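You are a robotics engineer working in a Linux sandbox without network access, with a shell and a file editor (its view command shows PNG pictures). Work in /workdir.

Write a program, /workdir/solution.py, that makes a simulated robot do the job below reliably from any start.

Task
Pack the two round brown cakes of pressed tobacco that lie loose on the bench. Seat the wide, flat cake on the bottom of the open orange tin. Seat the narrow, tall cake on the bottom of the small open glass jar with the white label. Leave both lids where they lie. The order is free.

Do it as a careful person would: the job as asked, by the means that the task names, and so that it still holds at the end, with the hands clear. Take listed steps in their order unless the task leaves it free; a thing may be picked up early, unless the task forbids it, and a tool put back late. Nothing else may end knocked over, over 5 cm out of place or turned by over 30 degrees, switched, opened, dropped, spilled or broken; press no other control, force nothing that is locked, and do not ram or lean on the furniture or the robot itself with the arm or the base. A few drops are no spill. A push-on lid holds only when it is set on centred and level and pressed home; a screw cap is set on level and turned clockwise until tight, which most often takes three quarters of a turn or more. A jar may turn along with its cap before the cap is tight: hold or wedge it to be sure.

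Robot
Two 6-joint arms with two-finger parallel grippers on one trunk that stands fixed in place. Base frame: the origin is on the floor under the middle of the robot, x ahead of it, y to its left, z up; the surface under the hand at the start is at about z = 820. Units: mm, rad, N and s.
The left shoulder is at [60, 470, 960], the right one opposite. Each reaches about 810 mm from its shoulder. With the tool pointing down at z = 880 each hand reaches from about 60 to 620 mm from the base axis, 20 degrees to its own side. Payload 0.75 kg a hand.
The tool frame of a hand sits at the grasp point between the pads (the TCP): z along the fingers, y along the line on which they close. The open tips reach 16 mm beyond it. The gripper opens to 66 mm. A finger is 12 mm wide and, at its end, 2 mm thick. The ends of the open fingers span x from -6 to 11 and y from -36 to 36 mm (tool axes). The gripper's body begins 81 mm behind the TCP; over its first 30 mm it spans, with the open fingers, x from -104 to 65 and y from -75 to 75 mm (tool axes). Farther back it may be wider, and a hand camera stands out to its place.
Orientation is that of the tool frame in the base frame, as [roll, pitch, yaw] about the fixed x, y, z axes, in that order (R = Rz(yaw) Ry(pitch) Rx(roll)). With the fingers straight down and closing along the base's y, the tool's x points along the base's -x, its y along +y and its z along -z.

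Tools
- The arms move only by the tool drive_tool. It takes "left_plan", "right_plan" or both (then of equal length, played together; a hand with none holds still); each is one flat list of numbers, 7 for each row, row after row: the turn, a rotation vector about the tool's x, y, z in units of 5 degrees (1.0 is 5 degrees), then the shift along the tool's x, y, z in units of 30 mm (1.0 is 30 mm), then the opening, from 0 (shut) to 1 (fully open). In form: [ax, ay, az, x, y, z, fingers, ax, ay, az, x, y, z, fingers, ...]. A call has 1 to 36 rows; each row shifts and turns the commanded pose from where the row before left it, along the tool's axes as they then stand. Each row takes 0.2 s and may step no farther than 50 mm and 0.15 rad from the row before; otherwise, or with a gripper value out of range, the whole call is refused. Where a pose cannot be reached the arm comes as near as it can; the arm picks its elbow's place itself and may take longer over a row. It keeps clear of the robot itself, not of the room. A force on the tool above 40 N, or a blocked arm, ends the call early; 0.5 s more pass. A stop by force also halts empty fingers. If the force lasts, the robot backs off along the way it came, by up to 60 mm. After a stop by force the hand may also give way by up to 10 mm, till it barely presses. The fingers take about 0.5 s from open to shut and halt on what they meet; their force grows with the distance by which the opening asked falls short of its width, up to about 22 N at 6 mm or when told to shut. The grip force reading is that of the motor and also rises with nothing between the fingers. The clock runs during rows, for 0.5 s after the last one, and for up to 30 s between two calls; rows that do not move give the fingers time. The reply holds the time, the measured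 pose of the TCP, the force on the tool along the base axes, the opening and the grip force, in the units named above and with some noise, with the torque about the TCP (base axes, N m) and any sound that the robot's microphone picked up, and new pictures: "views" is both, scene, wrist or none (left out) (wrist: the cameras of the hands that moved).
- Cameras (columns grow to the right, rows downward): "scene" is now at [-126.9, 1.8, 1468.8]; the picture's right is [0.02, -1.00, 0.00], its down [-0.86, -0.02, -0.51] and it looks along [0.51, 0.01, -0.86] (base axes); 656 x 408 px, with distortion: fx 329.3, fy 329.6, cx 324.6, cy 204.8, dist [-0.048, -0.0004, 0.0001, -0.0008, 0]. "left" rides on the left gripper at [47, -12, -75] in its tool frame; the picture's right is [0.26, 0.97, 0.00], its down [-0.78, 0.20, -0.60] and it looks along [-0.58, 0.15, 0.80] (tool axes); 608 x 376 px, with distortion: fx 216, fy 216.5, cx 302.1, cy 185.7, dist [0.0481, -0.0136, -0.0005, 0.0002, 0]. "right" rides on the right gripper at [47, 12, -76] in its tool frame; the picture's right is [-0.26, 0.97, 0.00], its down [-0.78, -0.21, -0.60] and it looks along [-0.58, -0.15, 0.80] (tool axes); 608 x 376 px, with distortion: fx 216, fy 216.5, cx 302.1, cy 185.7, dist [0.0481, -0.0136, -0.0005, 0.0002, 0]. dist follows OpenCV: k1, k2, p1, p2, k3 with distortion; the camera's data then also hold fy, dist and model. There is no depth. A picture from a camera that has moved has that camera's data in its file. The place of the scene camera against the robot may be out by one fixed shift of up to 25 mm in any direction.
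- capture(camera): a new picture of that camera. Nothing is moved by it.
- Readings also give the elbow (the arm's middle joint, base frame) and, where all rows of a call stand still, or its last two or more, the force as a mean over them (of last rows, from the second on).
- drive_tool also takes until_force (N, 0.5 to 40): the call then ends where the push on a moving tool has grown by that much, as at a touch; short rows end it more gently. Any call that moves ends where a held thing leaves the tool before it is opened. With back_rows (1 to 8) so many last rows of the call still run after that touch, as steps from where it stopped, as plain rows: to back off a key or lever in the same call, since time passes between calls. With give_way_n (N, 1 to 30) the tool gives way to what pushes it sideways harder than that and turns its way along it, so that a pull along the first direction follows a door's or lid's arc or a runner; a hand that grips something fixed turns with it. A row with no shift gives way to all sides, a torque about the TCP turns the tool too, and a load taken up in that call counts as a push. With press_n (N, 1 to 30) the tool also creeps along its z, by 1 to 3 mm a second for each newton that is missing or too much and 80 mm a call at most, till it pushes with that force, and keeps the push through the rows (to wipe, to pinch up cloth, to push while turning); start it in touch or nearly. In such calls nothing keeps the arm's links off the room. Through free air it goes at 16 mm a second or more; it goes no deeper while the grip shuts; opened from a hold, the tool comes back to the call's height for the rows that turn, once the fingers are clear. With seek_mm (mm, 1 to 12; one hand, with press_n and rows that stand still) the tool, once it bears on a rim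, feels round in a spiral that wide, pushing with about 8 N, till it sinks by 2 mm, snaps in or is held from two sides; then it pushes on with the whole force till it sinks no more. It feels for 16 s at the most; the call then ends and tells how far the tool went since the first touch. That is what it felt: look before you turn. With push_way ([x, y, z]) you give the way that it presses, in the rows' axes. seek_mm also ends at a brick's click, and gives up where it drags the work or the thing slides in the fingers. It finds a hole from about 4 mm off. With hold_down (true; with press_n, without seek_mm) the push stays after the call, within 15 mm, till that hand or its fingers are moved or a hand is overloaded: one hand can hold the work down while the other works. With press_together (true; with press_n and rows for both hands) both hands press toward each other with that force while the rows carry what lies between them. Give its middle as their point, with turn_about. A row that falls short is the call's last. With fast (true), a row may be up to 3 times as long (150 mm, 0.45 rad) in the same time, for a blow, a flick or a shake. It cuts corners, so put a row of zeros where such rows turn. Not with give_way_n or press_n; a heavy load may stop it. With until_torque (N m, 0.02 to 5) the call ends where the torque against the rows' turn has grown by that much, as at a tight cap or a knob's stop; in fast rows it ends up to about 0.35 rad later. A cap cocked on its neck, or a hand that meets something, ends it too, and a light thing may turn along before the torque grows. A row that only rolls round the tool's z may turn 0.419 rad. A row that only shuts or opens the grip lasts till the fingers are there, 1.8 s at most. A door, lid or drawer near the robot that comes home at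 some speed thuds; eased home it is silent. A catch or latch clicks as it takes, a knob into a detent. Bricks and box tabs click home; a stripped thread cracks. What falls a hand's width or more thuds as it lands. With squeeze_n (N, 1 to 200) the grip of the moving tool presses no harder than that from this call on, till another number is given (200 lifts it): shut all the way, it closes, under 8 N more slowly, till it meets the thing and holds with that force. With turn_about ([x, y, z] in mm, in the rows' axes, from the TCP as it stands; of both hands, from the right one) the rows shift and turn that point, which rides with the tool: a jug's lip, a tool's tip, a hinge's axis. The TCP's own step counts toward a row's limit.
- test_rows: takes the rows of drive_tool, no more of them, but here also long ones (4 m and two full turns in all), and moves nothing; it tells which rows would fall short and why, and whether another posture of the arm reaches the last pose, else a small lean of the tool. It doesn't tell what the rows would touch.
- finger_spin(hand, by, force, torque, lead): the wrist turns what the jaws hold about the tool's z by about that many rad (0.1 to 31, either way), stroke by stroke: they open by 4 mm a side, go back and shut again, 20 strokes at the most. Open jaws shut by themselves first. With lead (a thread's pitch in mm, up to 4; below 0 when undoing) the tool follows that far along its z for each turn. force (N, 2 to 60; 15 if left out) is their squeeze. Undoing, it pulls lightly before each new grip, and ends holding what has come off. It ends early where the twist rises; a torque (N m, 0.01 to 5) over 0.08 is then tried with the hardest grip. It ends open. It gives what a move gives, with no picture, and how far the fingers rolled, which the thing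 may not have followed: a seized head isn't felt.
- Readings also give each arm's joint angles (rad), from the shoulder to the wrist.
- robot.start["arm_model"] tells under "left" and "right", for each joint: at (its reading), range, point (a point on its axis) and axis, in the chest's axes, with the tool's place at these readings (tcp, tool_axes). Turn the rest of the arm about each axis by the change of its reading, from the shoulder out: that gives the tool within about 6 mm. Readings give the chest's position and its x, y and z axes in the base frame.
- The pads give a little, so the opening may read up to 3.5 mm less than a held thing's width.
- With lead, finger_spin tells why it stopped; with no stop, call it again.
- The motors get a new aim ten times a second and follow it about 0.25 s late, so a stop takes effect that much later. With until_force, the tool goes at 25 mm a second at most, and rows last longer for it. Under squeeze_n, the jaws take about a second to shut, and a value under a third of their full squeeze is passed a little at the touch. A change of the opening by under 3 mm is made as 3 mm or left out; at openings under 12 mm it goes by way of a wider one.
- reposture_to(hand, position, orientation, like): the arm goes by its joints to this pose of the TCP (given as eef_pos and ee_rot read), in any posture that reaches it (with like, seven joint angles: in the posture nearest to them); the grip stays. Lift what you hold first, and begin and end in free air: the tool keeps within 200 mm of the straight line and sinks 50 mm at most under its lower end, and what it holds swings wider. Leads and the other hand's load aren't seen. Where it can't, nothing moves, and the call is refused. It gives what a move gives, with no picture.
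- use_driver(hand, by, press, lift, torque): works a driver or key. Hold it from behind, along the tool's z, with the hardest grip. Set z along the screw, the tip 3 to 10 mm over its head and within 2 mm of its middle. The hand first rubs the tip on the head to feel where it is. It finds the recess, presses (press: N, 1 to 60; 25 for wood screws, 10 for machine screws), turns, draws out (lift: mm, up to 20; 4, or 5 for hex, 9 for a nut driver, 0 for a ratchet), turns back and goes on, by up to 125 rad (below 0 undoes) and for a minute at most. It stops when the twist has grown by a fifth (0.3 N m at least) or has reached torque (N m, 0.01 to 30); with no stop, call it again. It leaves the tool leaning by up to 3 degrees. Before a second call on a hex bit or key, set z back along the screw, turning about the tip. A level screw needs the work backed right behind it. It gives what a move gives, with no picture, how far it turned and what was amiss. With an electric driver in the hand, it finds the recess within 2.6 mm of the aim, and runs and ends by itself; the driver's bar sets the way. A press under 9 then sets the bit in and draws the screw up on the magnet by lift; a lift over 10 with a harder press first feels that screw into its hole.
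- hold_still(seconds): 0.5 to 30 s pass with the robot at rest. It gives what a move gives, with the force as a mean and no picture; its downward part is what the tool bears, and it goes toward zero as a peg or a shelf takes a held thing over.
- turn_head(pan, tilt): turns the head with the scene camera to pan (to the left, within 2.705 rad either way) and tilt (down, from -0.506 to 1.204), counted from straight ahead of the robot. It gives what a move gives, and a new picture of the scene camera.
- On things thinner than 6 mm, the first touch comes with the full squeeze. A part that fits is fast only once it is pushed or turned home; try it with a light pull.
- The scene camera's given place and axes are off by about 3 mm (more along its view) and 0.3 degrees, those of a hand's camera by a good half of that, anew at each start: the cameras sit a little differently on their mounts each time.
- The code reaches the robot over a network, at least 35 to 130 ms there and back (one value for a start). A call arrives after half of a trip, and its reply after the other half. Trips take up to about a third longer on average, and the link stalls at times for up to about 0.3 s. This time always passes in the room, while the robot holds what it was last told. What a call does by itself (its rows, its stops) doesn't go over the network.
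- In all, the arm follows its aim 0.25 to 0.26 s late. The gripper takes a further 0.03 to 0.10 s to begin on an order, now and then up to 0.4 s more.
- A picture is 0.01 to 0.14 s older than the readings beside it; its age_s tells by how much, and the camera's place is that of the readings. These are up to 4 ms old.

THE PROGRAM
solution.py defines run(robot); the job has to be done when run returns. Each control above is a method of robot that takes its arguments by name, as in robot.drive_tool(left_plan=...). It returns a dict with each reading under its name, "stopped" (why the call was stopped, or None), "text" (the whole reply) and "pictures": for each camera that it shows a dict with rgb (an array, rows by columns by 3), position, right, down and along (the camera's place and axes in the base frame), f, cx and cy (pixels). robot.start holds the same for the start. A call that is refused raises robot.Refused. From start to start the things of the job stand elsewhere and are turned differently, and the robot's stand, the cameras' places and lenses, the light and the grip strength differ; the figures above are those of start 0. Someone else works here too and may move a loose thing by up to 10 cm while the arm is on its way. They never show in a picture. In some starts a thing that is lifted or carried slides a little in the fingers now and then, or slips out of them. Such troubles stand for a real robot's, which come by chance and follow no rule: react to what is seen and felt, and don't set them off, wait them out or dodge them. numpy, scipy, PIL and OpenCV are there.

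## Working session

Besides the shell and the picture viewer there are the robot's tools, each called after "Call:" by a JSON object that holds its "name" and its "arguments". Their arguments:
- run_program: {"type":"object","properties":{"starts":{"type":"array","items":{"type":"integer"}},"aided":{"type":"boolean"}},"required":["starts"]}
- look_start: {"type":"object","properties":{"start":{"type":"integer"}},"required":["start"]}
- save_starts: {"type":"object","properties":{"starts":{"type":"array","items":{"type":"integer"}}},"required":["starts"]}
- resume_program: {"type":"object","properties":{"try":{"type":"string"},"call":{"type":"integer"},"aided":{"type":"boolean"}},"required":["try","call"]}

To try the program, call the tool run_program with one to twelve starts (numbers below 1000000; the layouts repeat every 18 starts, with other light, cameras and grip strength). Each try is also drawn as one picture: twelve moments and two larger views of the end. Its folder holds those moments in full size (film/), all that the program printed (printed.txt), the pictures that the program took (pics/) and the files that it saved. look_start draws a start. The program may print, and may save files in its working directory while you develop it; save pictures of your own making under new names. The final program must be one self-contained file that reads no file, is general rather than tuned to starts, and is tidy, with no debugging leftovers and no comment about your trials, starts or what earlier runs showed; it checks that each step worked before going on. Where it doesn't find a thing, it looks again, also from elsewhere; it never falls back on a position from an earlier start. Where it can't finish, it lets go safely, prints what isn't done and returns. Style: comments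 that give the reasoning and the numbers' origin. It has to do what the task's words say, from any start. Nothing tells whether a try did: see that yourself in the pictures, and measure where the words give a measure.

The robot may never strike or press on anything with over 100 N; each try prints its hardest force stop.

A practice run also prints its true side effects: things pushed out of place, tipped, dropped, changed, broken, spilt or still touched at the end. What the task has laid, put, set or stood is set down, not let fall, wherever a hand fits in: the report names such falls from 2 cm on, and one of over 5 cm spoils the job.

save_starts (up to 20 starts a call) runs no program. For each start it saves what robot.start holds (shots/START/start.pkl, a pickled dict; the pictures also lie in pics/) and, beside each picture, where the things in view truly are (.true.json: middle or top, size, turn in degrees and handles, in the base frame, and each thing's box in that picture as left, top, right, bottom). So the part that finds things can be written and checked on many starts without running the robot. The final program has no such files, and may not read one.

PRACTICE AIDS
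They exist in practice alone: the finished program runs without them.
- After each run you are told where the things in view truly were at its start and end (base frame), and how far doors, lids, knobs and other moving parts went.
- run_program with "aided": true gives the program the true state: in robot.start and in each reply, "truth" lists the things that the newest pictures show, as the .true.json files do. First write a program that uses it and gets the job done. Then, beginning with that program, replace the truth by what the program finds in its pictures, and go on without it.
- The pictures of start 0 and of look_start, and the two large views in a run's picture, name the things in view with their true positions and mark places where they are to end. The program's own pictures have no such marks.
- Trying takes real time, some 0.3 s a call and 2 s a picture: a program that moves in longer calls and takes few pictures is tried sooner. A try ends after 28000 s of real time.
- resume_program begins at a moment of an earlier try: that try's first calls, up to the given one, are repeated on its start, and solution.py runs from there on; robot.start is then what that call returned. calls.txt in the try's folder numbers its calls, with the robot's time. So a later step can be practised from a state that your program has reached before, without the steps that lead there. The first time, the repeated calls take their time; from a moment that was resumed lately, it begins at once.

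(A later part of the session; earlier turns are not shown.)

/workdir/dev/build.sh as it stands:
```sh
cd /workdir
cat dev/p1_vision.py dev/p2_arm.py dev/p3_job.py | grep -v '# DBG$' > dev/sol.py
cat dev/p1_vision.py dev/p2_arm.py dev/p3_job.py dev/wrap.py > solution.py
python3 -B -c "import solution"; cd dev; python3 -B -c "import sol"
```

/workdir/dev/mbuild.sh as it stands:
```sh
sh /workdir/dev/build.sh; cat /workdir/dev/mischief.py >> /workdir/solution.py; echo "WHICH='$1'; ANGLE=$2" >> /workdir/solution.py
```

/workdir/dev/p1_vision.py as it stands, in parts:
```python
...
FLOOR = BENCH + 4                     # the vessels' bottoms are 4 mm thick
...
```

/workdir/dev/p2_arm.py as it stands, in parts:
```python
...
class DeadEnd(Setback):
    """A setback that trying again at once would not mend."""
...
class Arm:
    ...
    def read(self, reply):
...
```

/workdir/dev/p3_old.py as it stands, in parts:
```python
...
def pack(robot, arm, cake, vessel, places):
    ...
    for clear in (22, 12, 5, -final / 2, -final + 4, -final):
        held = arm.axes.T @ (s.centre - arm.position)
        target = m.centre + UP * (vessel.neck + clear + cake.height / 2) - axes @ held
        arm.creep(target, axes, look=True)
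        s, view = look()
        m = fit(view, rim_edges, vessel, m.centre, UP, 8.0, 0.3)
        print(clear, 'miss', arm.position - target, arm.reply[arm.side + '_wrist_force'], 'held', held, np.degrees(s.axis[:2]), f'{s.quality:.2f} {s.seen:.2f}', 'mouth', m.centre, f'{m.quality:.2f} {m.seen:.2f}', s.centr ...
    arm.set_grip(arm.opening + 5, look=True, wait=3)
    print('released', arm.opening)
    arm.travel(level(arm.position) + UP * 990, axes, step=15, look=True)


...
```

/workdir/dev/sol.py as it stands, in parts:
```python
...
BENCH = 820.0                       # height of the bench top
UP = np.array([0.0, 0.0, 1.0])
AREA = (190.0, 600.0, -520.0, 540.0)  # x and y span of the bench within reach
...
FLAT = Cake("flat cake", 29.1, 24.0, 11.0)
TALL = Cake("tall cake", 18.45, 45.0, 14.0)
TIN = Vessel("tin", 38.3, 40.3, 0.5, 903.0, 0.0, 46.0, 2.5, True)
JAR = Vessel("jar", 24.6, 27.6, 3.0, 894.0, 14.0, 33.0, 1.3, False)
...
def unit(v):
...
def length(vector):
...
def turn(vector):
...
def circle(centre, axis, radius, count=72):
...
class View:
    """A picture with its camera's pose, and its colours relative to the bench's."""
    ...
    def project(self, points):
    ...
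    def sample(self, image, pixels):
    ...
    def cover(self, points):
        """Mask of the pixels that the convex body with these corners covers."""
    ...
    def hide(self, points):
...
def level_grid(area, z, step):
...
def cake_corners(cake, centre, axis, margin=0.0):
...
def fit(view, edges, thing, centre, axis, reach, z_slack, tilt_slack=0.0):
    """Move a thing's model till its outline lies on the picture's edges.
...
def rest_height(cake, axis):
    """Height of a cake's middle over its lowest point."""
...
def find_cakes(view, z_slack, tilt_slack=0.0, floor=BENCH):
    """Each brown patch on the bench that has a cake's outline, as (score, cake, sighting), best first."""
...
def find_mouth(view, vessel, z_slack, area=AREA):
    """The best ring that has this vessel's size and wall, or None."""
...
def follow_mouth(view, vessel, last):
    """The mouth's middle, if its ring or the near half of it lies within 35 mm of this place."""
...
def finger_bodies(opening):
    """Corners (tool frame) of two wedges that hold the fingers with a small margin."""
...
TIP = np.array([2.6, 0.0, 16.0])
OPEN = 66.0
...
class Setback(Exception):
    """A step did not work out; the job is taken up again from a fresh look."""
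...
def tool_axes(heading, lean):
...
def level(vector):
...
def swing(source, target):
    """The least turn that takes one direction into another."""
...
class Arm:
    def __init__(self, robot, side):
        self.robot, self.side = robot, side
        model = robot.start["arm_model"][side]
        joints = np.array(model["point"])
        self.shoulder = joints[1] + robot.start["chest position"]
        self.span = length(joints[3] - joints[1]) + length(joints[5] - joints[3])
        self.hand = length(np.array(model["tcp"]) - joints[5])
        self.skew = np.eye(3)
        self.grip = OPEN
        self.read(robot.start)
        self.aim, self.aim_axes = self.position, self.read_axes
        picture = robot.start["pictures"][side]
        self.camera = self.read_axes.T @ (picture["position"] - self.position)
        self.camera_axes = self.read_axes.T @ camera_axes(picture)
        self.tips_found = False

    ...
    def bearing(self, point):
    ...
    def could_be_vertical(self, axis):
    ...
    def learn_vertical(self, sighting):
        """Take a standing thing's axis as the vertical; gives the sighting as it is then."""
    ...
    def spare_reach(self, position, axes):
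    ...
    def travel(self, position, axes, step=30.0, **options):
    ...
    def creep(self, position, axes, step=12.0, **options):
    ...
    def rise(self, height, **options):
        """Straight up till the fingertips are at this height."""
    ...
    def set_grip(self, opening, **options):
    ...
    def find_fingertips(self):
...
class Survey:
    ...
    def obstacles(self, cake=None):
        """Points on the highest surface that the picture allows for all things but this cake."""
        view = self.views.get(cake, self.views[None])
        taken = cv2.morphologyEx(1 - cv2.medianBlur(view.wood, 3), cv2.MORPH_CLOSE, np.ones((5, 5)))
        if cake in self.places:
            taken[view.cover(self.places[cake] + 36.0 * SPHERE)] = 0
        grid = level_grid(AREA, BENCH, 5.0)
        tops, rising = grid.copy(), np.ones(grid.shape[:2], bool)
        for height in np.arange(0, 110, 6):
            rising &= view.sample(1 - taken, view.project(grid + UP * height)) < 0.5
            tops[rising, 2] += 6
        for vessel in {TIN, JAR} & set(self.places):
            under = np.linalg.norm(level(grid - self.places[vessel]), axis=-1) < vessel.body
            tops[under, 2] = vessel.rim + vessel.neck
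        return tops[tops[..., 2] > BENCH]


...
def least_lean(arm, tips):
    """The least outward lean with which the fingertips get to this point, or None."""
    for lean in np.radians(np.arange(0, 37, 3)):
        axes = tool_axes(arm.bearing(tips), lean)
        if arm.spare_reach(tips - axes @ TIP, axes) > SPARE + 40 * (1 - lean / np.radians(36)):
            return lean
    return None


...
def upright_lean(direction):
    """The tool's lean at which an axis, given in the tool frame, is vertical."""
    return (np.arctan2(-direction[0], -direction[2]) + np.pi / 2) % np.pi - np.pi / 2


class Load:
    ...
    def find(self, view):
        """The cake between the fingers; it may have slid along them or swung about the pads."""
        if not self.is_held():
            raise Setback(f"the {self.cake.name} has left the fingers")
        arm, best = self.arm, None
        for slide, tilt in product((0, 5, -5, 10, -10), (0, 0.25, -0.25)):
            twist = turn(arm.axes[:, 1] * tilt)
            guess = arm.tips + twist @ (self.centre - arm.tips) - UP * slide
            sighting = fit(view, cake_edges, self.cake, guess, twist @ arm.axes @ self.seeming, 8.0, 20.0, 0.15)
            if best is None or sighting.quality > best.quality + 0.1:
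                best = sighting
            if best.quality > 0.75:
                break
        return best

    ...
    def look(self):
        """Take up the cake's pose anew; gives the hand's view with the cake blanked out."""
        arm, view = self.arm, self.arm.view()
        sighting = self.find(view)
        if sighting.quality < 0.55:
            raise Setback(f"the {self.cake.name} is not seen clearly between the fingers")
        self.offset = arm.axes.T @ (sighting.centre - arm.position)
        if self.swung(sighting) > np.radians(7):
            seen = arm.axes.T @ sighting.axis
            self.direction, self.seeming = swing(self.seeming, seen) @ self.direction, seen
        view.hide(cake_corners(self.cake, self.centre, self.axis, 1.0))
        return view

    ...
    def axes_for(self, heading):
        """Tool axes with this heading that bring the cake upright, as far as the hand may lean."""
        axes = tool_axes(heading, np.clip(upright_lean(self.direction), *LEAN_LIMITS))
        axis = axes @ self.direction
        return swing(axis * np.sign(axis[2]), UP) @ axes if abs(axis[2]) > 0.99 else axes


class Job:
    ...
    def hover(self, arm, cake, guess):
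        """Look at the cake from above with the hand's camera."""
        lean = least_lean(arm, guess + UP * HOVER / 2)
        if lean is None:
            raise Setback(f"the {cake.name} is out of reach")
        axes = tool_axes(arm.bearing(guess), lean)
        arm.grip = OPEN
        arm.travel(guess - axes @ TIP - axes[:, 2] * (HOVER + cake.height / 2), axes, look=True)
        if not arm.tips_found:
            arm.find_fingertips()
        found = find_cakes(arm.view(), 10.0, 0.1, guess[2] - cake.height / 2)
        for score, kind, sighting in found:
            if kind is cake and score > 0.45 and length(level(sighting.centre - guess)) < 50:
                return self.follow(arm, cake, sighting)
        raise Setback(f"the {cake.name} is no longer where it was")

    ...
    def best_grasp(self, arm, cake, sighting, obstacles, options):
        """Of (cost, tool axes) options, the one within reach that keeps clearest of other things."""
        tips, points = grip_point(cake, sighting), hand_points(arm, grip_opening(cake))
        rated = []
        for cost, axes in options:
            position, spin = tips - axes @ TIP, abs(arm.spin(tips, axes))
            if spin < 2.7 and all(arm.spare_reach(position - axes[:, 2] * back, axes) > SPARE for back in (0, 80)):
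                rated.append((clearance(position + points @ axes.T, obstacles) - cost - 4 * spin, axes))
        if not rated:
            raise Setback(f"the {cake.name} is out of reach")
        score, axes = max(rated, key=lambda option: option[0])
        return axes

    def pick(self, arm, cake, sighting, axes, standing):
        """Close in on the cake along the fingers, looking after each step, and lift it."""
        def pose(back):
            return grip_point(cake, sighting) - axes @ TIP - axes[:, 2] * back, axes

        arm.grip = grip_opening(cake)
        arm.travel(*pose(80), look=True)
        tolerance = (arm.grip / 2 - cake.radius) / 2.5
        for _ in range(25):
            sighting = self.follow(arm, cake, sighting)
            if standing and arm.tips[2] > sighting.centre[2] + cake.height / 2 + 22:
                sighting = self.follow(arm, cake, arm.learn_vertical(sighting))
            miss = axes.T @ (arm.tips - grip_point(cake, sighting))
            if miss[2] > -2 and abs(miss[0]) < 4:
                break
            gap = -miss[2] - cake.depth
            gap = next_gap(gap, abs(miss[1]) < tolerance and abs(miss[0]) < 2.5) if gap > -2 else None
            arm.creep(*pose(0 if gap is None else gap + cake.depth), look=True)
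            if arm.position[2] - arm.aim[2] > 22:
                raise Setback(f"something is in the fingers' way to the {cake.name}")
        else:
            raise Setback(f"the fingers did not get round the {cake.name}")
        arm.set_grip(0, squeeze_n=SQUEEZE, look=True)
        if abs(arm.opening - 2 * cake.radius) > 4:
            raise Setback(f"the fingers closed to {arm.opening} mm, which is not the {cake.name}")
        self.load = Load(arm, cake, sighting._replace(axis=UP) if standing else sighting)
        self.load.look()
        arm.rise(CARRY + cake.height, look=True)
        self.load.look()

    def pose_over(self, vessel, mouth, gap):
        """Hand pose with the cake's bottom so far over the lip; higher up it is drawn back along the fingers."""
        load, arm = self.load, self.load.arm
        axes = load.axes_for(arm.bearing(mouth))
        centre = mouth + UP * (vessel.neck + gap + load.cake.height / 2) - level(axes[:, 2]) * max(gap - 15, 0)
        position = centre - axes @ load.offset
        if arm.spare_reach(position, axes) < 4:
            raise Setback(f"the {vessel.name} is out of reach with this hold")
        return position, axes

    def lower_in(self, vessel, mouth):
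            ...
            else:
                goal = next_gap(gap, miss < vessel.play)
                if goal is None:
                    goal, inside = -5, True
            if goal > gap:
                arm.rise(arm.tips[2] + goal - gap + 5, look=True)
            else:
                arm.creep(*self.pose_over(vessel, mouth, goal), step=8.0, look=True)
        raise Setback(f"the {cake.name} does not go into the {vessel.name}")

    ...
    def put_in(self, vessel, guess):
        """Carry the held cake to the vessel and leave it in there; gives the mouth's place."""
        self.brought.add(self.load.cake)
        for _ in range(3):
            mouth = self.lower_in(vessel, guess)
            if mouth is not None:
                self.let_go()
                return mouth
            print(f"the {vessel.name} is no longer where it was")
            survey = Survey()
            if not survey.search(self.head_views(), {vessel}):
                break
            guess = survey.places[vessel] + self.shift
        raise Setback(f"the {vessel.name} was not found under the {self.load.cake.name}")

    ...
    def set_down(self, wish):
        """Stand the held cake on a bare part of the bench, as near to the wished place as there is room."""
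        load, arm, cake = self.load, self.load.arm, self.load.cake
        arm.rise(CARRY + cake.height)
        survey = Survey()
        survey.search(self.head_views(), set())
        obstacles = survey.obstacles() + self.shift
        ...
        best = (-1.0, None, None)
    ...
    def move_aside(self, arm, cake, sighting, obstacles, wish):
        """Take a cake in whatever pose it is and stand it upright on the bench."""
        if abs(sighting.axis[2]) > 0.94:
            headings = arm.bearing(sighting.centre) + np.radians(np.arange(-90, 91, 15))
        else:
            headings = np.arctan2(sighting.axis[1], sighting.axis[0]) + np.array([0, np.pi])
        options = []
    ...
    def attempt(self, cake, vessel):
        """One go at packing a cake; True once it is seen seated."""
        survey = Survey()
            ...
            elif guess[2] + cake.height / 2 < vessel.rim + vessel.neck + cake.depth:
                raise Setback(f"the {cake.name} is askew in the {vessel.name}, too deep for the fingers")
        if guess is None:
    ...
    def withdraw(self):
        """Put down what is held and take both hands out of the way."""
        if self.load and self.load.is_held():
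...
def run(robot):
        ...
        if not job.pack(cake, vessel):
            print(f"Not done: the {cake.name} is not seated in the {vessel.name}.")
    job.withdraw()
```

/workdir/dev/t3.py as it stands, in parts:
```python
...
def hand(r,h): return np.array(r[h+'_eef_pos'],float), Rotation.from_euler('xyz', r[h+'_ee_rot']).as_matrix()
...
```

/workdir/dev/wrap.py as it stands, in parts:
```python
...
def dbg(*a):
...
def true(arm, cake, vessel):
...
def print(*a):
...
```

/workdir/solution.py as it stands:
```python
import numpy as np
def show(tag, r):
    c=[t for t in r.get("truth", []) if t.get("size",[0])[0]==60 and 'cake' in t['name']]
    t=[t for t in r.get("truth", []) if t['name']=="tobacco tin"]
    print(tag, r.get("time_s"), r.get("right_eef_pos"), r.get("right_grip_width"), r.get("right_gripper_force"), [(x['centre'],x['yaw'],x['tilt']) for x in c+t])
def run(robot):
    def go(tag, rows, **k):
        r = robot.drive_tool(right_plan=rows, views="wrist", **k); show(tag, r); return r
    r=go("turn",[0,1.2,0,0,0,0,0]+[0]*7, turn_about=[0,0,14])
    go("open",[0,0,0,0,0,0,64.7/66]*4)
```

```bash
cd /workdir
cat > dev/p3_job.py <<'EOF'


# -------------------------------------------------------------------------------------- planning

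SQUEEZE = 6.0          # N: some ten times a cake's weight, and under the 7 N that dent soft things
CARRY = BENCH + 115    # a carried cake's bottom passes 27 mm over the jar's lip
HOVER = 120.0          # from this far the hand's camera sees a cake and 10 cm all round it
SPARE = 20.0           # reach kept in hand for corrections
LEAN_LIMITS = np.radians([-40, 55])   # leaning farther, the gripper's body would touch the bench
SPHERE = np.vstack([circle(np.zeros(3), axis, 1.0, 16) for axis in np.eye(3)])


class Survey:
    """What a series of looks at the bench has shown: the cakes' middles and the vessels' mouths."""

    def __init__(self):
        self.places, self.views, self.first_view = {}, {}, None

    def search(self, views, wanted):
        """Go through the views till the wanted thing is found; tells whether it was."""
        for view in views:
            self.first_view = self.first_view or view
            for vessel in (TIN, JAR):
                mouth = None if vessel in self.places else find_mouth(view, vessel)
                if mouth is not None:
                    self.places[vessel] = mouth
            for score, cake, sighting in find_cakes(view, 3.0):
                if score > 0.5 and cake not in self.places and not self.in_vessel(sighting.centre):
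                    self.places[cake], self.views[cake] = sighting.centre, view
            dbg("survey", {k.name: v.round().tolist() for k, v in self.places.items()})  # DBG
            if wanted in self.places:
                return True
        return False

    def in_vessel(self, point):
        return any(length(level(point - self.places[v])) < v.body for v in (TIN, JAR) if v in self.places)

    def obstacles(self, cake=None):
        """Points on the highest surface that the picture allows for all things but this cake.

        Without depth, a column over the bench counts as filled up to the first height at which
        the camera sees bare wood through it.
        """
        view = self.views.get(cake, self.first_view)
        taken = cv2.morphologyEx(1 - cv2.medianBlur(view.wood, 3), cv2.MORPH_CLOSE, np.ones((5, 5)))
        if cake in self.places:
            taken[view.cover(self.places[cake] + 36.0 * SPHERE)] = 0   # encloses either cake in any pose
        grid = level_grid(AREA, BENCH, 5.0)
        tops, rising = grid.copy(), np.ones(grid.shape[:2], bool)
        for height in np.arange(0, CARRY - BENCH - 5, 6):
            rising &= view.sample(1 - taken, view.project(grid + UP * height)) < 0.5
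            tops[rising, 2] += 6
        for vessel in {TIN, JAR} & set(self.places):   # wood shows through glass
            under = np.linalg.norm(level(grid - self.places[vessel]), axis=-1) < vessel.body
            tops[under, 2] = vessel.rim + vessel.neck
        return tops[tops[..., 2] > BENCH]


def hand_points(arm, opening):
    """Points on the outside of fingers, gripper body (by its given span) and camera, in the tool frame."""
    fingers = [low + share * (high - low) for body in finger_bodies(opening)
               for low, high in zip(body[:4], body[4:]) for share in np.linspace(0, 1.4, 8)]
    body = [level_grid((-104, 66, -75, 76), z, 21.0).reshape(-1, 3) for z in (-81.0, -120.0, -160.0)]
    return np.vstack([fingers, *body, arm.camera + 22.0 * SPHERE])


def clearance(points, obstacles):
    """Least level distance (25 mm counts as plenty) from the points to what comes within 8 mm of their height."""
    points = points[points[:, 2] < obstacles[:, 2].max(initial=0) + 8]
    if len(points) == 0:
        return 25.0
    low, high = points.min(0) - 25, points.max(0) + 25
    near = obstacles[((obstacles > low) & (obstacles < high))[:, :2].all(1)]
    distance = np.linalg.norm(points[:, None, :2] - near[:, :2], axis=-1)
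    return float(distance[near[:, 2] > points[:, None, 2] - 8].min(initial=25.0))


def least_lean(arm, tips):
    """The least outward lean with which the fingertips get to this point, or None.

    A nearly straight arm turns its joints' play into large steps in height, so while the lean is
    small, up to 40 mm more reach is kept in hand.
    """
    for lean in np.radians(np.arange(0, 37, 3)):
        axes = tool_axes(arm.bearing(tips), lean)
        if arm.spare_reach(tips - axes @ TIP, axes) > SPARE + 40 * (1 - lean / np.radians(36)):
            return lean
    return None


def upright_lean(direction):
    """The tool's lean at which an axis, given in the tool frame, is vertical."""
    return (np.arctan2(-direction[0], -direction[2]) + np.pi / 2) % np.pi - np.pi / 2


def grip_opening(cake):
    """8 mm of room a side, as far as the gripper has it."""
    return min(2 * cake.radius + 16, OPEN)


def grip_point(cake, sighting):
    """Where the fingertips are to be: below a standing cake's top, or 6 mm past a lying one's middle."""
    axis = sighting.axis
    return sighting.centre + axis * axis[2] * (cake.height / 2 - cake.depth) - UP * 6 * (1 - axis[2] ** 2)


def best_grasp(arm, cake, sighting, obstacles, options):
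    """Of (cost, tool axes) options, the one within reach that keeps clearest of other things."""
    tips, points = grip_point(cake, sighting), hand_points(arm, grip_opening(cake))
    rated = []
    for cost, axes in options:
        position, spin = tips - axes @ TIP, abs(arm.spin(tips, axes))
        # The wrist has its stop short of half a turn; of equal options the least turned one wins.
        if spin < 2.7 and all(arm.spare_reach(position - axes[:, 2] * back, axes) > SPARE for back in (0, 80)):
            rated.append((clearance(position + points @ axes.T, obstacles) - cost - 4 * spin, axes))
    if not rated:
        raise DeadEnd(f"the {cake.name} is out of reach")
    dbg("grasp", [(round(s), np.degrees(upright_lean(a[2])), np.degrees(arm.spin(tips, a))) for s, a in [max(rated, key=lambda o: o[0])]])  # DBG
    return max(rated, key=lambda option: option[0])[1]


def next_gap(gap, lined_up):
    """The next height over a narrow place, or None when it is time to go in.

    A joint that turns back loses its play first, so each correction is made on the way down.
    If the height is used up before the hand is lined up, it takes a new run from 35 mm.
    """
    if gap > 22:
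        return max(gap - 25, 15)
    if lined_up:
        return 4 if gap > 8 else None
    return gap - 3 if gap > 5.5 else 35


# --------------------------------------------------------------------------------------- the job


class Load:
    """A cake in a hand.

    offset, direction: its middle and axis in the tool frame. seeming: the axis as the camera makes
    it out; the cake tapers a little, which the fit takes for a tilt, so only changes of it count.
    """

    def __init__(self, arm, cake, sighting):
        self.arm, self.cake, self.width = arm, cake, arm.opening
        self.offset = arm.axes.T @ (sighting.centre - arm.position)
        self.direction = self.seeming = arm.axes.T @ sighting.axis
        self.seeming = arm.axes.T @ self.find(arm.view()).axis

    @property
    def centre(self):
        return self.arm.position + self.arm.axes @ self.offset

    @property
    def axis(self):
        return self.arm.axes @ self.direction

    def is_held(self):
        """The fingers are told to shut, so they close in as soon as the cake is gone."""
        return abs(self.arm.opening - self.width) < 5

    def find(self, view):
        """The cake between the fingers; it may have slid along them or swung about the pads."""
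        if not self.is_held():
            raise Setback(f"the {self.cake.name} has slipped out of the fingers")
        arm, best = self.arm, None
        for slide, tilt in product((0, 5, -5, 10, -10), (0, 0.25, -0.25)):
            twist = turn(arm.axes[:, 1] * tilt)
            guess = arm.tips + twist @ (self.centre - arm.tips) - UP * slide
            sighting = fit(view, cake_edges, self.cake, guess, twist @ arm.axes @ self.seeming, 8.0, 20.0, 0.15)
            if best is None or sighting.quality > best.quality + 0.1:
                best = sighting
            if best.quality > 0.75:
                break
        dbg("held", arm.axes.T @ (best.centre - arm.position), np.degrees((arm.axes.T @ best.axis - self.seeming)[:2]), best.quality, arm.opening)  # DBG
        return best

    def swung(self, sighting):
        return length(self.arm.axes.T @ sighting.axis - self.seeming)

    def look(self):
        """Take up the cake's pose anew; gives the hand's view with the cake blanked out."""
        arm, view = self.arm, self.arm.view()
        sighting = self.find(view)
        if sighting.quality < 0.55:
            raise Setback(f"the {self.cake.name} is not seen clearly between the fingers")
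        self.offset = arm.axes.T @ (sighting.centre - arm.position)
        if self.swung(sighting) > np.radians(7):   # more than taper and facets can feign
            dbg("SWUNG")  # DBG
            seen = arm.axes.T @ sighting.axis
            self.direction, self.seeming = swing(self.seeming, seen) @ self.direction, seen
        view.hide(cake_corners(self.cake, self.centre, self.axis, 1.0))
        return view

    def is_caught(self, view):
        """Whether a lip has pushed the cake up or over; a force that light is lost in the joints' friction."""
        sighting = self.find(view)
        return sighting.quality > 0.75 and (sighting.centre[2] - self.centre[2] > 3.5
                                            or self.swung(sighting) > np.radians(9))

    def axes_for(self, heading):
        """Tool axes with this heading that bring the cake upright, as far as the hand may lean."""
        axes = tool_axes(heading, np.clip(upright_lean(self.direction), *LEAN_LIMITS))
        axis = axes @ self.direction
        return swing(axis * np.sign(axis[2]), UP) @ axes if abs(axis[2]) > 0.99 else axes

    def pose_over(self, vessel, mouth, gap):
        """The hand's pose with the cake upright and its bottom so far over the lip.

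        From 15 mm up, a leaning hand is drawn back along its fingers, which spares reach.
        """
        axes = self.axes_for(self.arm.bearing(mouth))
        centre = mouth + UP * (vessel.neck + gap + self.cake.height / 2) - level(axes[:, 2]) * max(gap - 15, 0)
        position = centre - axes @ self.offset
        if self.arm.spare_reach(position, axes) < 4:
            raise Setback(f"the {vessel.name} is out of reach with this hold")
        return position, axes


class Job:
    def __init__(self, robot):
        self.robot = robot
        self.arms = [Arm(robot, side) for side in ("left", "right")]
        self.load = None
        self.shift = np.zeros(3)   # from the head camera's places to the hands' (up to 25 mm, as given)
        self.brought = set()       # cakes that have been carried to their vessel and so may be in it

    def park(self, arm):
        """High up on the arm's own side, out of the other arm's way and the head camera's view."""
        spot = np.array([300.0, np.sign(arm.shoulder[1]) * 300, 1100.0])
        if length(arm.aim - spot) > 1:
            arm.rise(CARRY + 30)
            arm.grip = OPEN
            arm.travel(spot, tool_axes(arm.bearing(spot), 0.0))

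    def head_views(self):
        """The bench from the head: straight ahead, then to each side."""
        for pan, tilt in ((0.0, 0.9), (0.4, 1.0), (-0.4, 1.0)):
            yield View(self.robot.turn_head(pan=pan, tilt=tilt)["pictures"]["scene"])

    def hand_views(self):
        """Each half of the bench from 20 cm above, which shows what is hidden from the head."""
        for arm in self.arms:
            for x, y in ((230, 330), (400, 330), (420, 130), (260, 30)):
                spot = np.array([x, np.sign(arm.shoulder[1]) * y, BENCH + 210])
                arm.travel(spot, tool_axes(arm.bearing(spot), np.radians(-5)), look=True)
                yield arm.view()
            self.park(arm)

    def locate(self, survey, thing):
        """A thing's place; if the survey lacks it, it is looked for with the head, then with the hands."""
        if thing not in survey.places:
            self.withdraw()
            if not survey.search(self.head_views(), thing) and not survey.search(self.hand_views(), thing):
                raise DeadEnd(f"the {thing.name} is not to be seen")
        return survey.places[thing] + self.shift

    def take_arm(self, *points):
        """The arm that has the shorter way to the farthest of the points; the other one makes room."""
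        arm, other = sorted(self.arms, key=lambda a: max(length(level(p - a.shoulder)) for p in points))
        self.park(other)
        return arm

    def hover(self, arm, cake, guess):
        """Look at the cake from above with the hand's camera."""
        lean = least_lean(arm, guess + UP * HOVER / 2)
        if lean is None:
            raise DeadEnd(f"the {cake.name} is out of reach")
        axes = tool_axes(arm.bearing(guess), lean)
        arm.grip = OPEN
        arm.travel(guess - axes @ TIP - axes[:, 2] * (HOVER + cake.height / 2), axes, look=True)
        if not arm.tips_found:
            arm.find_fingertips()
        found = find_cakes(arm.view(), 10.0, 0.1, guess[2] - cake.height / 2)
        dbg("hover", [(round(float(o), 2), c.name, s.centre - guess, s.axis) for o, c, s in found[:3]])  # DBG
        for score, kind, sighting in found:
            # The two cameras differ by less than 50 mm; a cake farther off has been moved, and what
            # now stands round it is not known.
            if kind is cake and score > 0.45 and length(level(sighting.centre - guess)) < 50:
                return self.follow(arm, cake, sighting)
        raise Setback(f"the {cake.name} is no longer where it was")

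    @staticmethod
    def follow(arm, cake, last):
        """The cake in the hand's newest picture, near where it was last seen."""
        sighting = fit(arm.view(), cake_edges, cake, last.centre, last.axis, 10.0, 20.0, 0.1)
        if sighting.quality < 0.6:
            dbg("lost", sighting)  # DBG
            raise Setback(f"the {cake.name} is no longer where it was")
        return sighting

    def pick(self, arm, cake, sighting, axes, standing):
        """Close in on the cake along the fingers, looking after each step, and lift it."""
        def pose(back):
            return grip_point(cake, sighting) - axes @ TIP - axes[:, 2] * back, axes

        arm.grip = grip_opening(cake)
        arm.travel(*pose(80), look=True)
        tolerance = (arm.grip / 2 - cake.radius) / 2.5   # well within the room beside each finger
        for _ in range(25):
            sighting = self.follow(arm, cake, sighting)
            if standing and arm.tips[2] > sighting.centre[2] + cake.height / 2 + 22:   # still room to turn
                sighting = self.follow(arm, cake, arm.learn_vertical(sighting))
            miss = axes.T @ (arm.tips - grip_point(cake, sighting))
            dbg("near", miss, np.degrees(sighting.axis[:2]), sighting.quality)  # DBG
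            if miss[2] > -2 and abs(miss[0]) < 4:   # deep enough, and the 12 mm pads span the diameter
                break
            gap = -miss[2] - cake.depth
            gap = next_gap(gap, abs(miss[1]) < tolerance and abs(miss[0]) < 2.5) if gap > -2 else None
            arm.creep(*pose(0 if gap is None else gap + cake.depth), look=True)
            if arm.is_leaning_on_something:
                raise Setback(f"something is in the fingers' way to the {cake.name}")
        else:
            raise Setback(f"the fingers did not get round the {cake.name}")
        arm.set_grip(0, squeeze_n=SQUEEZE, look=True)
        if abs(arm.opening - 2 * cake.radius) > 4:   # the pads give by up to 3.5 mm
            raise Setback(f"the fingers closed to {arm.opening} mm, which is not the {cake.name}")
        self.load = Load(arm, cake, sighting._replace(axis=UP) if standing else sighting)
        self.load.look()
        arm.rise(CARRY + cake.height, look=True)
        self.load.look()

    def lower_in(self, vessel, mouth):
        """Line the cake up and lower it till the fingertips are just over the lip.

        Gives the mouth's place, or None if the mouth is not seen under the cake.
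        """
        load, arm, cake = self.load, self.load.arm, self.load.cake
        arm.rise(CARRY + cake.height - cake.depth - 10)
        arm.travel(*load.pose_over(vessel, mouth, CARRY - mouth[2] - vessel.neck), step=20.0, look=True)
        entering, gap = False, 0.0   # gap: from the lip up to the cake's bottom
        for _ in range(40):
            if entering:
                # The ring now crosses the cake's outline, so the cake's pose is only checked, not renewed.
                view = arm.view()
                caught = gap > -8 and load.is_caught(view)
                view.hide(cake_corners(cake, load.centre, load.axis, 1.0))
            else:
                view, caught = load.look(), False
            ring = follow_mouth(view, vessel, mouth)
            if ring is not None:
                mouth = ring
            elif not entering or gap > -3:   # a cake that was seen to be in may hide the ring
                return None
            gap = load.centre[2] - cake.height / 2 - mouth[2] - vessel.neck
            miss = length(level(load.centre - mouth))
            # The way left till the lower corner of the 10 mm wide fingertips is 1.5 mm over the lip.
            left = arm.tips[2] - 5 * abs(arm.axes[2, 0]) - (mouth[2] + vessel.neck + 1.5)
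            dbg("over", "in" if entering else "", gap, left, (load.centre - mouth)[:2], arm.aim[2] - arm.position[2], caught, "tilt", np.degrees(load.axis[:2]), true(arm, cake, vessel))  # DBG
            # Twice the play is all the room there is; deeper in, less of the ring shows, which is worth 2 mm.
            astray = entering and miss > 2 * vessel.play + (2 if gap < -3 else 0)
            if caught or astray or arm.is_leaning_on_something:
                dbg("BACK OUT")  # DBG
                goal, entering = 35, False
            elif entering and left < 1.2:
                return mouth
            elif entering:   # the last step is a short one, so that it can't overshoot by much
                goal = gap - (left if left < 8 else min(left - 5, 14))
            else:
                goal = next_gap(gap, miss < vessel.play)
                if goal is None:
                    goal, entering = -5, True
            if goal > gap:
                arm.rise(arm.tips[2] + goal - gap + 5, look=True)
            else:
                arm.creep(*load.pose_over(vessel, mouth, goal), step=8.0, look=True)
        raise Setback(f"the {cake.name} does not go into the {vessel.name}")

    def let_go(self):
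        """Open by just 3.5 mm a side, so as not to push on the lip, and rise."""
        load, arm = self.load, self.load.arm
        for _ in range(3):
            arm.set_grip(load.width + 7)
            dbg("released", arm.opening)  # DBG
            if arm.opening > load.width + 5:
                break
            arm.set_grip(0)   # the lip keeps the fingers from opening: hold on and try a little higher
            arm.rise(arm.tips[2] + 10)
        self.load = None
        arm.rise(CARRY + 15)

    def put_in(self, vessel, guess):
        """Carry the held cake to the vessel and leave it in there; gives the mouth's place."""
        self.brought.add(self.load.cake)
        for _ in range(3):
            mouth = self.lower_in(vessel, guess)
            if mouth is not None:
                self.let_go()
                return mouth
            print(f"the {vessel.name} is not seen where it was")
            survey = Survey()
            if not survey.search(self.head_views(), vessel):
                break
            guess = survey.places[vessel] + self.shift
        raise Setback(f"the {vessel.name} was not found under the {self.load.cake.name}")

    @staticmethod
    def views_into(arm, vessel, mouth):
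        """Looks straight down the mouth, each with the hand turned another way."""
        # A line of sight that passes beside the fingertips, with them 7 cm over the lip.
        ray = arm.camera + 160 * unit(np.array([-0.25, 0, 1]))
        for spin in np.radians([0, 60, 110, 160, -110]):
            axes = tool_axes(arm.bearing(mouth) + spin * np.sign(arm.shoulder[1]), np.radians(-10))
            position = mouth + UP * vessel.neck - axes @ ray
            if arm.spare_reach(position, axes) > SPARE:
                arm.grip = OPEN
                arm.travel(position, axes, look=True)
                yield arm.view()

    def look_into(self, arm, cake, vessel, mouth):
        """Whether the cake is seated in the vessel; if not, also its place if it is in or on the mouth."""
        place = None
        for view in islice(self.views_into(arm, vessel, mouth), 2):
            ring = follow_mouth(view, vessel, mouth)
            seat = (mouth if ring is None else ring) - UP * (vessel.rim - FLOOR - cake.height / 2)
            best = max((fit(view, cake_edges, cake, guess, UP, 5.0, 20.0)
                        for guess in (seat, *circle(seat, UP, 10.0, 6))), key=lambda s: s.quality)
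            dbg("peer", best.quality, best.centre - seat, true(arm, cake, vessel))  # DBG
            # Seated, it has an upright cake's outline, as small as it looks from the bottom; a cake
            # that leans on the wall or sticks in the neck reaches 20 mm or more higher.
            if best.quality > 0.55 and abs(best.centre[2] - seat[2]) < 10:
                return True, None
            for floor in (FLOOR, vessel.rim - 10):
                dbg("peer2", [(round(float(o), 2), c.name, s.centre - seat, s.axis) for o, c, s in find_cakes(view, 20.0, 0.1, floor)[:2]])  # DBG
                for score, kind, sighting in find_cakes(view, 20.0, 0.1, floor):
                    inside = length(level(sighting.centre - seat)) < vessel.body - 5
                    if place is None and kind is cake and score > 0.3 and inside:
                        place = sighting.centre
        return False, place

    def set_down(self, wish):
        """Stand the held cake on a bare part of the bench, as near to the wished place as there is room."""
        load, arm, cake = self.load, self.load.arm, self.load.cake
        arm.rise(CARRY + cake.height)
        survey = Survey()
        survey.search(islice(self.head_views(), 1), None)
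        obstacles = survey.obstacles() + self.shift
        points = np.vstack([hand_points(arm, grip_opening(cake)),
                            cake_corners(cake, load.offset, load.direction, 15.0)])
        # A hand that has to lean far is turned sideways, or it would fold back on its own arm.
        spins = np.radians([0, 45, -45, 90, -90] if upright_lean(load.direction) < 0.5 else [60, -60, 90, -90])
        spots = level_grid((260, 480, -400, 420), BENCH, 20.0).reshape(-1, 3)   # well inside the bench's edges
        options = []
        for spot, spin in product(sorted(spots, key=lambda s: length(level(s - wish))), spins):
            axes = load.axes_for(arm.bearing(spot) + spin)
            position = spot + UP * rest_height(cake, axes @ load.direction) - axes @ load.offset
            if arm.spare_reach(position + UP * (CARRY - BENCH), axes) > SPARE:
                options.append((clearance(position + points @ axes.T, obstacles), position, axes))
                if options[-1][0] > 20:
                    break
        if not options:
            raise Setback(f"there is no place within reach to put the {cake.name} down")
        _, position, axes = max(options, key=lambda option: option[0])
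        dbg("set down", _, position, np.degrees(upright_lean(axes[2])), np.degrees(arm.spin(position, axes)))  # DBG
        arm.travel(position + UP * (CARRY - BENCH + 20), axes, step=20.0)
        arm.travel(position + UP * 35, axes, step=20.0)
        for gap in (15, 4, -2):   # the soft arm turns the last 2 mm into a touch of about 2 N
            arm.creep(position + UP * gap, axes, step=6.0)
        arm.set_grip(grip_opening(cake))
        self.load = None
        arm.travel(arm.aim - axes[:, 2] * 40 + UP * 15, axes, step=15.0)

    def move_aside(self, arm, cake, sighting, obstacles, wish):
        """Take a cake in whatever pose it is and stand it upright on the bench.

        A tipped cake is taken across its axis with the hand leaning one way, and is put down with
        the hand leaning the other way.
        """
        if abs(sighting.axis[2]) > 0.94:   # within 20 degrees of upright, any heading grips it
            headings = arm.bearing(sighting.centre) + np.radians(np.arange(-90, 91, 15))
        else:
            headings = np.arctan2(sighting.axis[1], sighting.axis[0]) + np.array([0, np.pi])
        options = []
        for heading, lean in product(headings, np.radians(np.arange(-40, 41, 10))):
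            axes = tool_axes(heading, lean)
            needed = upright_lean(axes.T @ sighting.axis)
            options.append((40 * abs(needed - np.clip(needed, *LEAN_LIMITS)) + 10 * abs(lean), axes))
        self.pick(arm, cake, sighting, best_grasp(arm, cake, sighting, obstacles, options), standing=False)
        self.set_down(wish)

    def attempt(self, cake, vessel):
        """One go at packing a cake; True once it is seen seated."""
        survey, guess = Survey(), None
        mouth = self.locate(survey, vessel)
        if cake in self.brought:
            seated, guess = self.look_into(self.take_arm(mouth), cake, vessel, mouth)
            if seated:
                return True
            if guess is not None and guess[2] + cake.height / 2 < vessel.rim + vessel.neck + cake.depth:
                raise DeadEnd(f"the {cake.name} is askew in the {vessel.name}, too deep for the fingers")
        if guess is None:
            guess = self.locate(survey, cake)
        arm = self.take_arm(guess, mouth)
        if least_lean(arm, guess + UP * HOVER / 2) is None:
            arm = self.take_arm(guess)
        sighting = self.hover(arm, cake, guess)
        standing = arm.could_be_vertical(sighting.axis) and sighting.centre[2] < BENCH + cake.height / 2 + 12
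        if standing:
            # A cake on the bench is a plumb line for the hand, and a landmark common to both cameras.
            for _ in range(2):
                sighting = self.follow(arm, cake, arm.learn_vertical(sighting))
            self.shift = self.shift + level(sighting.centre - guess)
        mouth = survey.places[vessel] + self.shift
        obstacles = survey.obstacles(cake) + self.shift
        # The cake has to go in upright, so it is taken with the lean that the hand needs at the vessel.
        lean = least_lean(arm, mouth + UP * (vessel.neck + cake.height + 5))
        if not standing or lean is None:   # stand it up first, or bring it within the other arm's reach
            self.move_aside(arm, cake, sighting, obstacles, mouth if lean is None else sighting.centre)
            return False
        options = [(50 * more, tool_axes(arm.bearing(sighting.centre) + spin, lean + more))
                   for spin, more in product(np.radians(np.arange(-90, 91, 15)), (0, 0.1, 0.2, 0.4))]
        self.pick(arm, cake, sighting, best_grasp(arm, cake, sighting, obstacles, options), standing=True)
        return self.look_into(arm, cake, vessel, self.put_in(vessel, mouth))[0]

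    def withdraw(self):
        """Put down what is held and take both hands out of the way."""
        if self.load and self.load.is_held():
            self.set_down(self.load.centre)
        self.load = None
        for arm in self.arms:
            if arm.grip == 0:   # whatever else the fingers have shut on stays where it is
                arm.set_grip(arm.opening + 7)
            self.park(arm)

    def pack(self, cake, vessel):
        """True once the cake is seated. Eight goes leave room for several slips and moves in a row."""
        for _ in range(8):
            try:
                self.withdraw()
                if self.attempt(cake, vessel):
                    return True
            except (Setback, self.robot.Refused) as setback:
                print(setback)
                if isinstance(setback, DeadEnd):
                    break
        return False

    def finish(self):
        """True once both hands are empty and clear."""
        for _ in range(3):
            try:
                self.withdraw()
                return True
            except (Setback, self.robot.Refused) as setback:
                print(setback)
        return False


def run(robot):
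    job = Job(robot)
    to_do = [(FLAT, TIN), (TALL, JAR)]
    for _ in range(2):   # a cake that was given up gets a second round: the other one may have been in its way
        to_do = [(cake, vessel) for cake, vessel in to_do if not job.pack(cake, vessel)]
    if not job.finish():
        print("Not done: the hands could not be taken clear.")
    for cake, vessel in to_do:
        print(f"Not done: the {cake.name} is not seated in the {vessel.name}.")
    if not to_do:
        print("Both cakes are seated.")
EOF
sh dev/build.sh; wc -l dev/sol.py; awk 'length>120' dev/sol.py; python3 -m pyflakes dev/sol.py 2>&1 | head
```

```text
1119 dev/sol.py
python3.13: No module named pyflakes
```

```bash
cd /workdir; python3 - <<'EOF'
import glob,re,numpy as np
for d in sorted(glob.glob('runs/00[78]*')+glob.glob('runs/01[34]*')):
    try: L=open(d+'/notes.txt').read().split('\n')
    except: continue
    out=[]
    for l in L:
        m=re.search(r"hover \[\((\S+), '(\w+) cake', array\(\[([^\]]*)\]",l)
        if m:
            v=np.array([float(x) for x in m.group(3).split(',')]); out.append(f"{m.group(2)[0]}{np.linalg.norm(v[:2]):.0f}")
        m=re.search(r" mouth \[[^\]]*\] \[([^\]]*)\]",l)
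        if m:
            v=np.array([float(x) for x in m.group(1).split()])
            if np.linalg.norm(v)>7: out.append(f"M{np.linalg.norm(v):.0f}")
    print(d[5:],' '.join(out))
EOF
```

```text
007_start1 f18 M20 M18 t33 t21 M7 f53 f53
007_start16 f8 M14 t26 t19
007_start2 f16 M9 t15
007_start3 f31 t27
007_start4 f23 f28 M16 M8 M8 t29
007_start6 f14 t16
008_start1 f18 f5 t25
008_start10 f22 t18
008_start11 f13 f2 M7 f4 f3 M9 M9 t25
008_start7 f14 f1 t10 t2
008_start8 f21 M8 t14
008_start9 f4 t10
013_start103 f21 t14 t0 M8
013_start104 f22 M9 M9 t14 t1
013_start105 f12 f8 t5
013_start106 f32 t12
013_start107 f4 f8 M9 t5 t1
013_start116 f24 M10 M14 t6
014_start108 f22 f9 M11 M15 M8 t4 t1 t3 t4
014_start109 f24 f17 t17 t2
014_start110 f10 M9 M7 t12 t2 t2 t4 t4 t2
014_start111 f17 M11 M11 M13 M10 f3 M7 M11 t19 t1 t2
```

```bash
cd /workdir; python3 - <<'EOF'
p='dev/p3_job.py'; s=open(p).read()
def rep(a,b):
    global s
    assert s.count(a)==1,(s.count(a),a)
    s=s.replace(a,b)
rep("""        self.brought = set()       # cakes that have been carried to their vessel and so may be in it
""","""        self.brought = set()       # cakes that have been carried to their vessel and so may be in it
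        self.last_guess = None     # where a hand last looked for a cake
""")
rep("""        axes = tool_axes(arm.bearing(guess), lean)
        arm.grip = OPEN
        arm.travel(guess - axes @ TIP""","""        # The cameras and the arm together may be off by 50 mm. But a cake that is over 30 mm off has
        # more likely been moved, to where its neighbours are not known, unless it is so twice running.
        again = self.last_guess is not None and length(guess - self.last_guess) < 10
        slack, self.last_guess = 50 if again else 30, guess
        axes = tool_axes(arm.bearing(guess), lean)
        arm.grip = OPEN
        arm.travel(guess - axes @ TIP""")
rep("""            # The two cameras differ by less than 50 mm; a cake farther off has been moved, and what
            # now stands round it is not known.
            if kind is cake and score > 0.45 and length(level(sighting.centre - guess)) < 50:
                return self.follow(arm, cake, sighting)
        raise Setback(f"the {cake.name} is no longer where it was")
""","""            if kind is cake and score > 0.45 and length(level(sighting.centre - guess)) < slack:
                return self.follow(arm, cake, sighting)
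        raise Setback(f"the {cake.name} is not where the head saw it")
""")
rep("""            guess = survey.places[vessel] + self.shift
        raise Setback(f"the {vessel.name} was not found""","""            # Either it has been moved, or the cake had been and was a false landmark.
            guess, self.shift = survey.places[vessel], np.zeros(3)
        raise Setback(f"the {vessel.name} was not found""")
open(p,'w').write(s)
EOF
sh dev/mbuild.sh "tall flat" 65; tail -3 solution.py
```

```text
Job.put_in = _tip_out
WHICH='tall flat'; ANGLE=65
```

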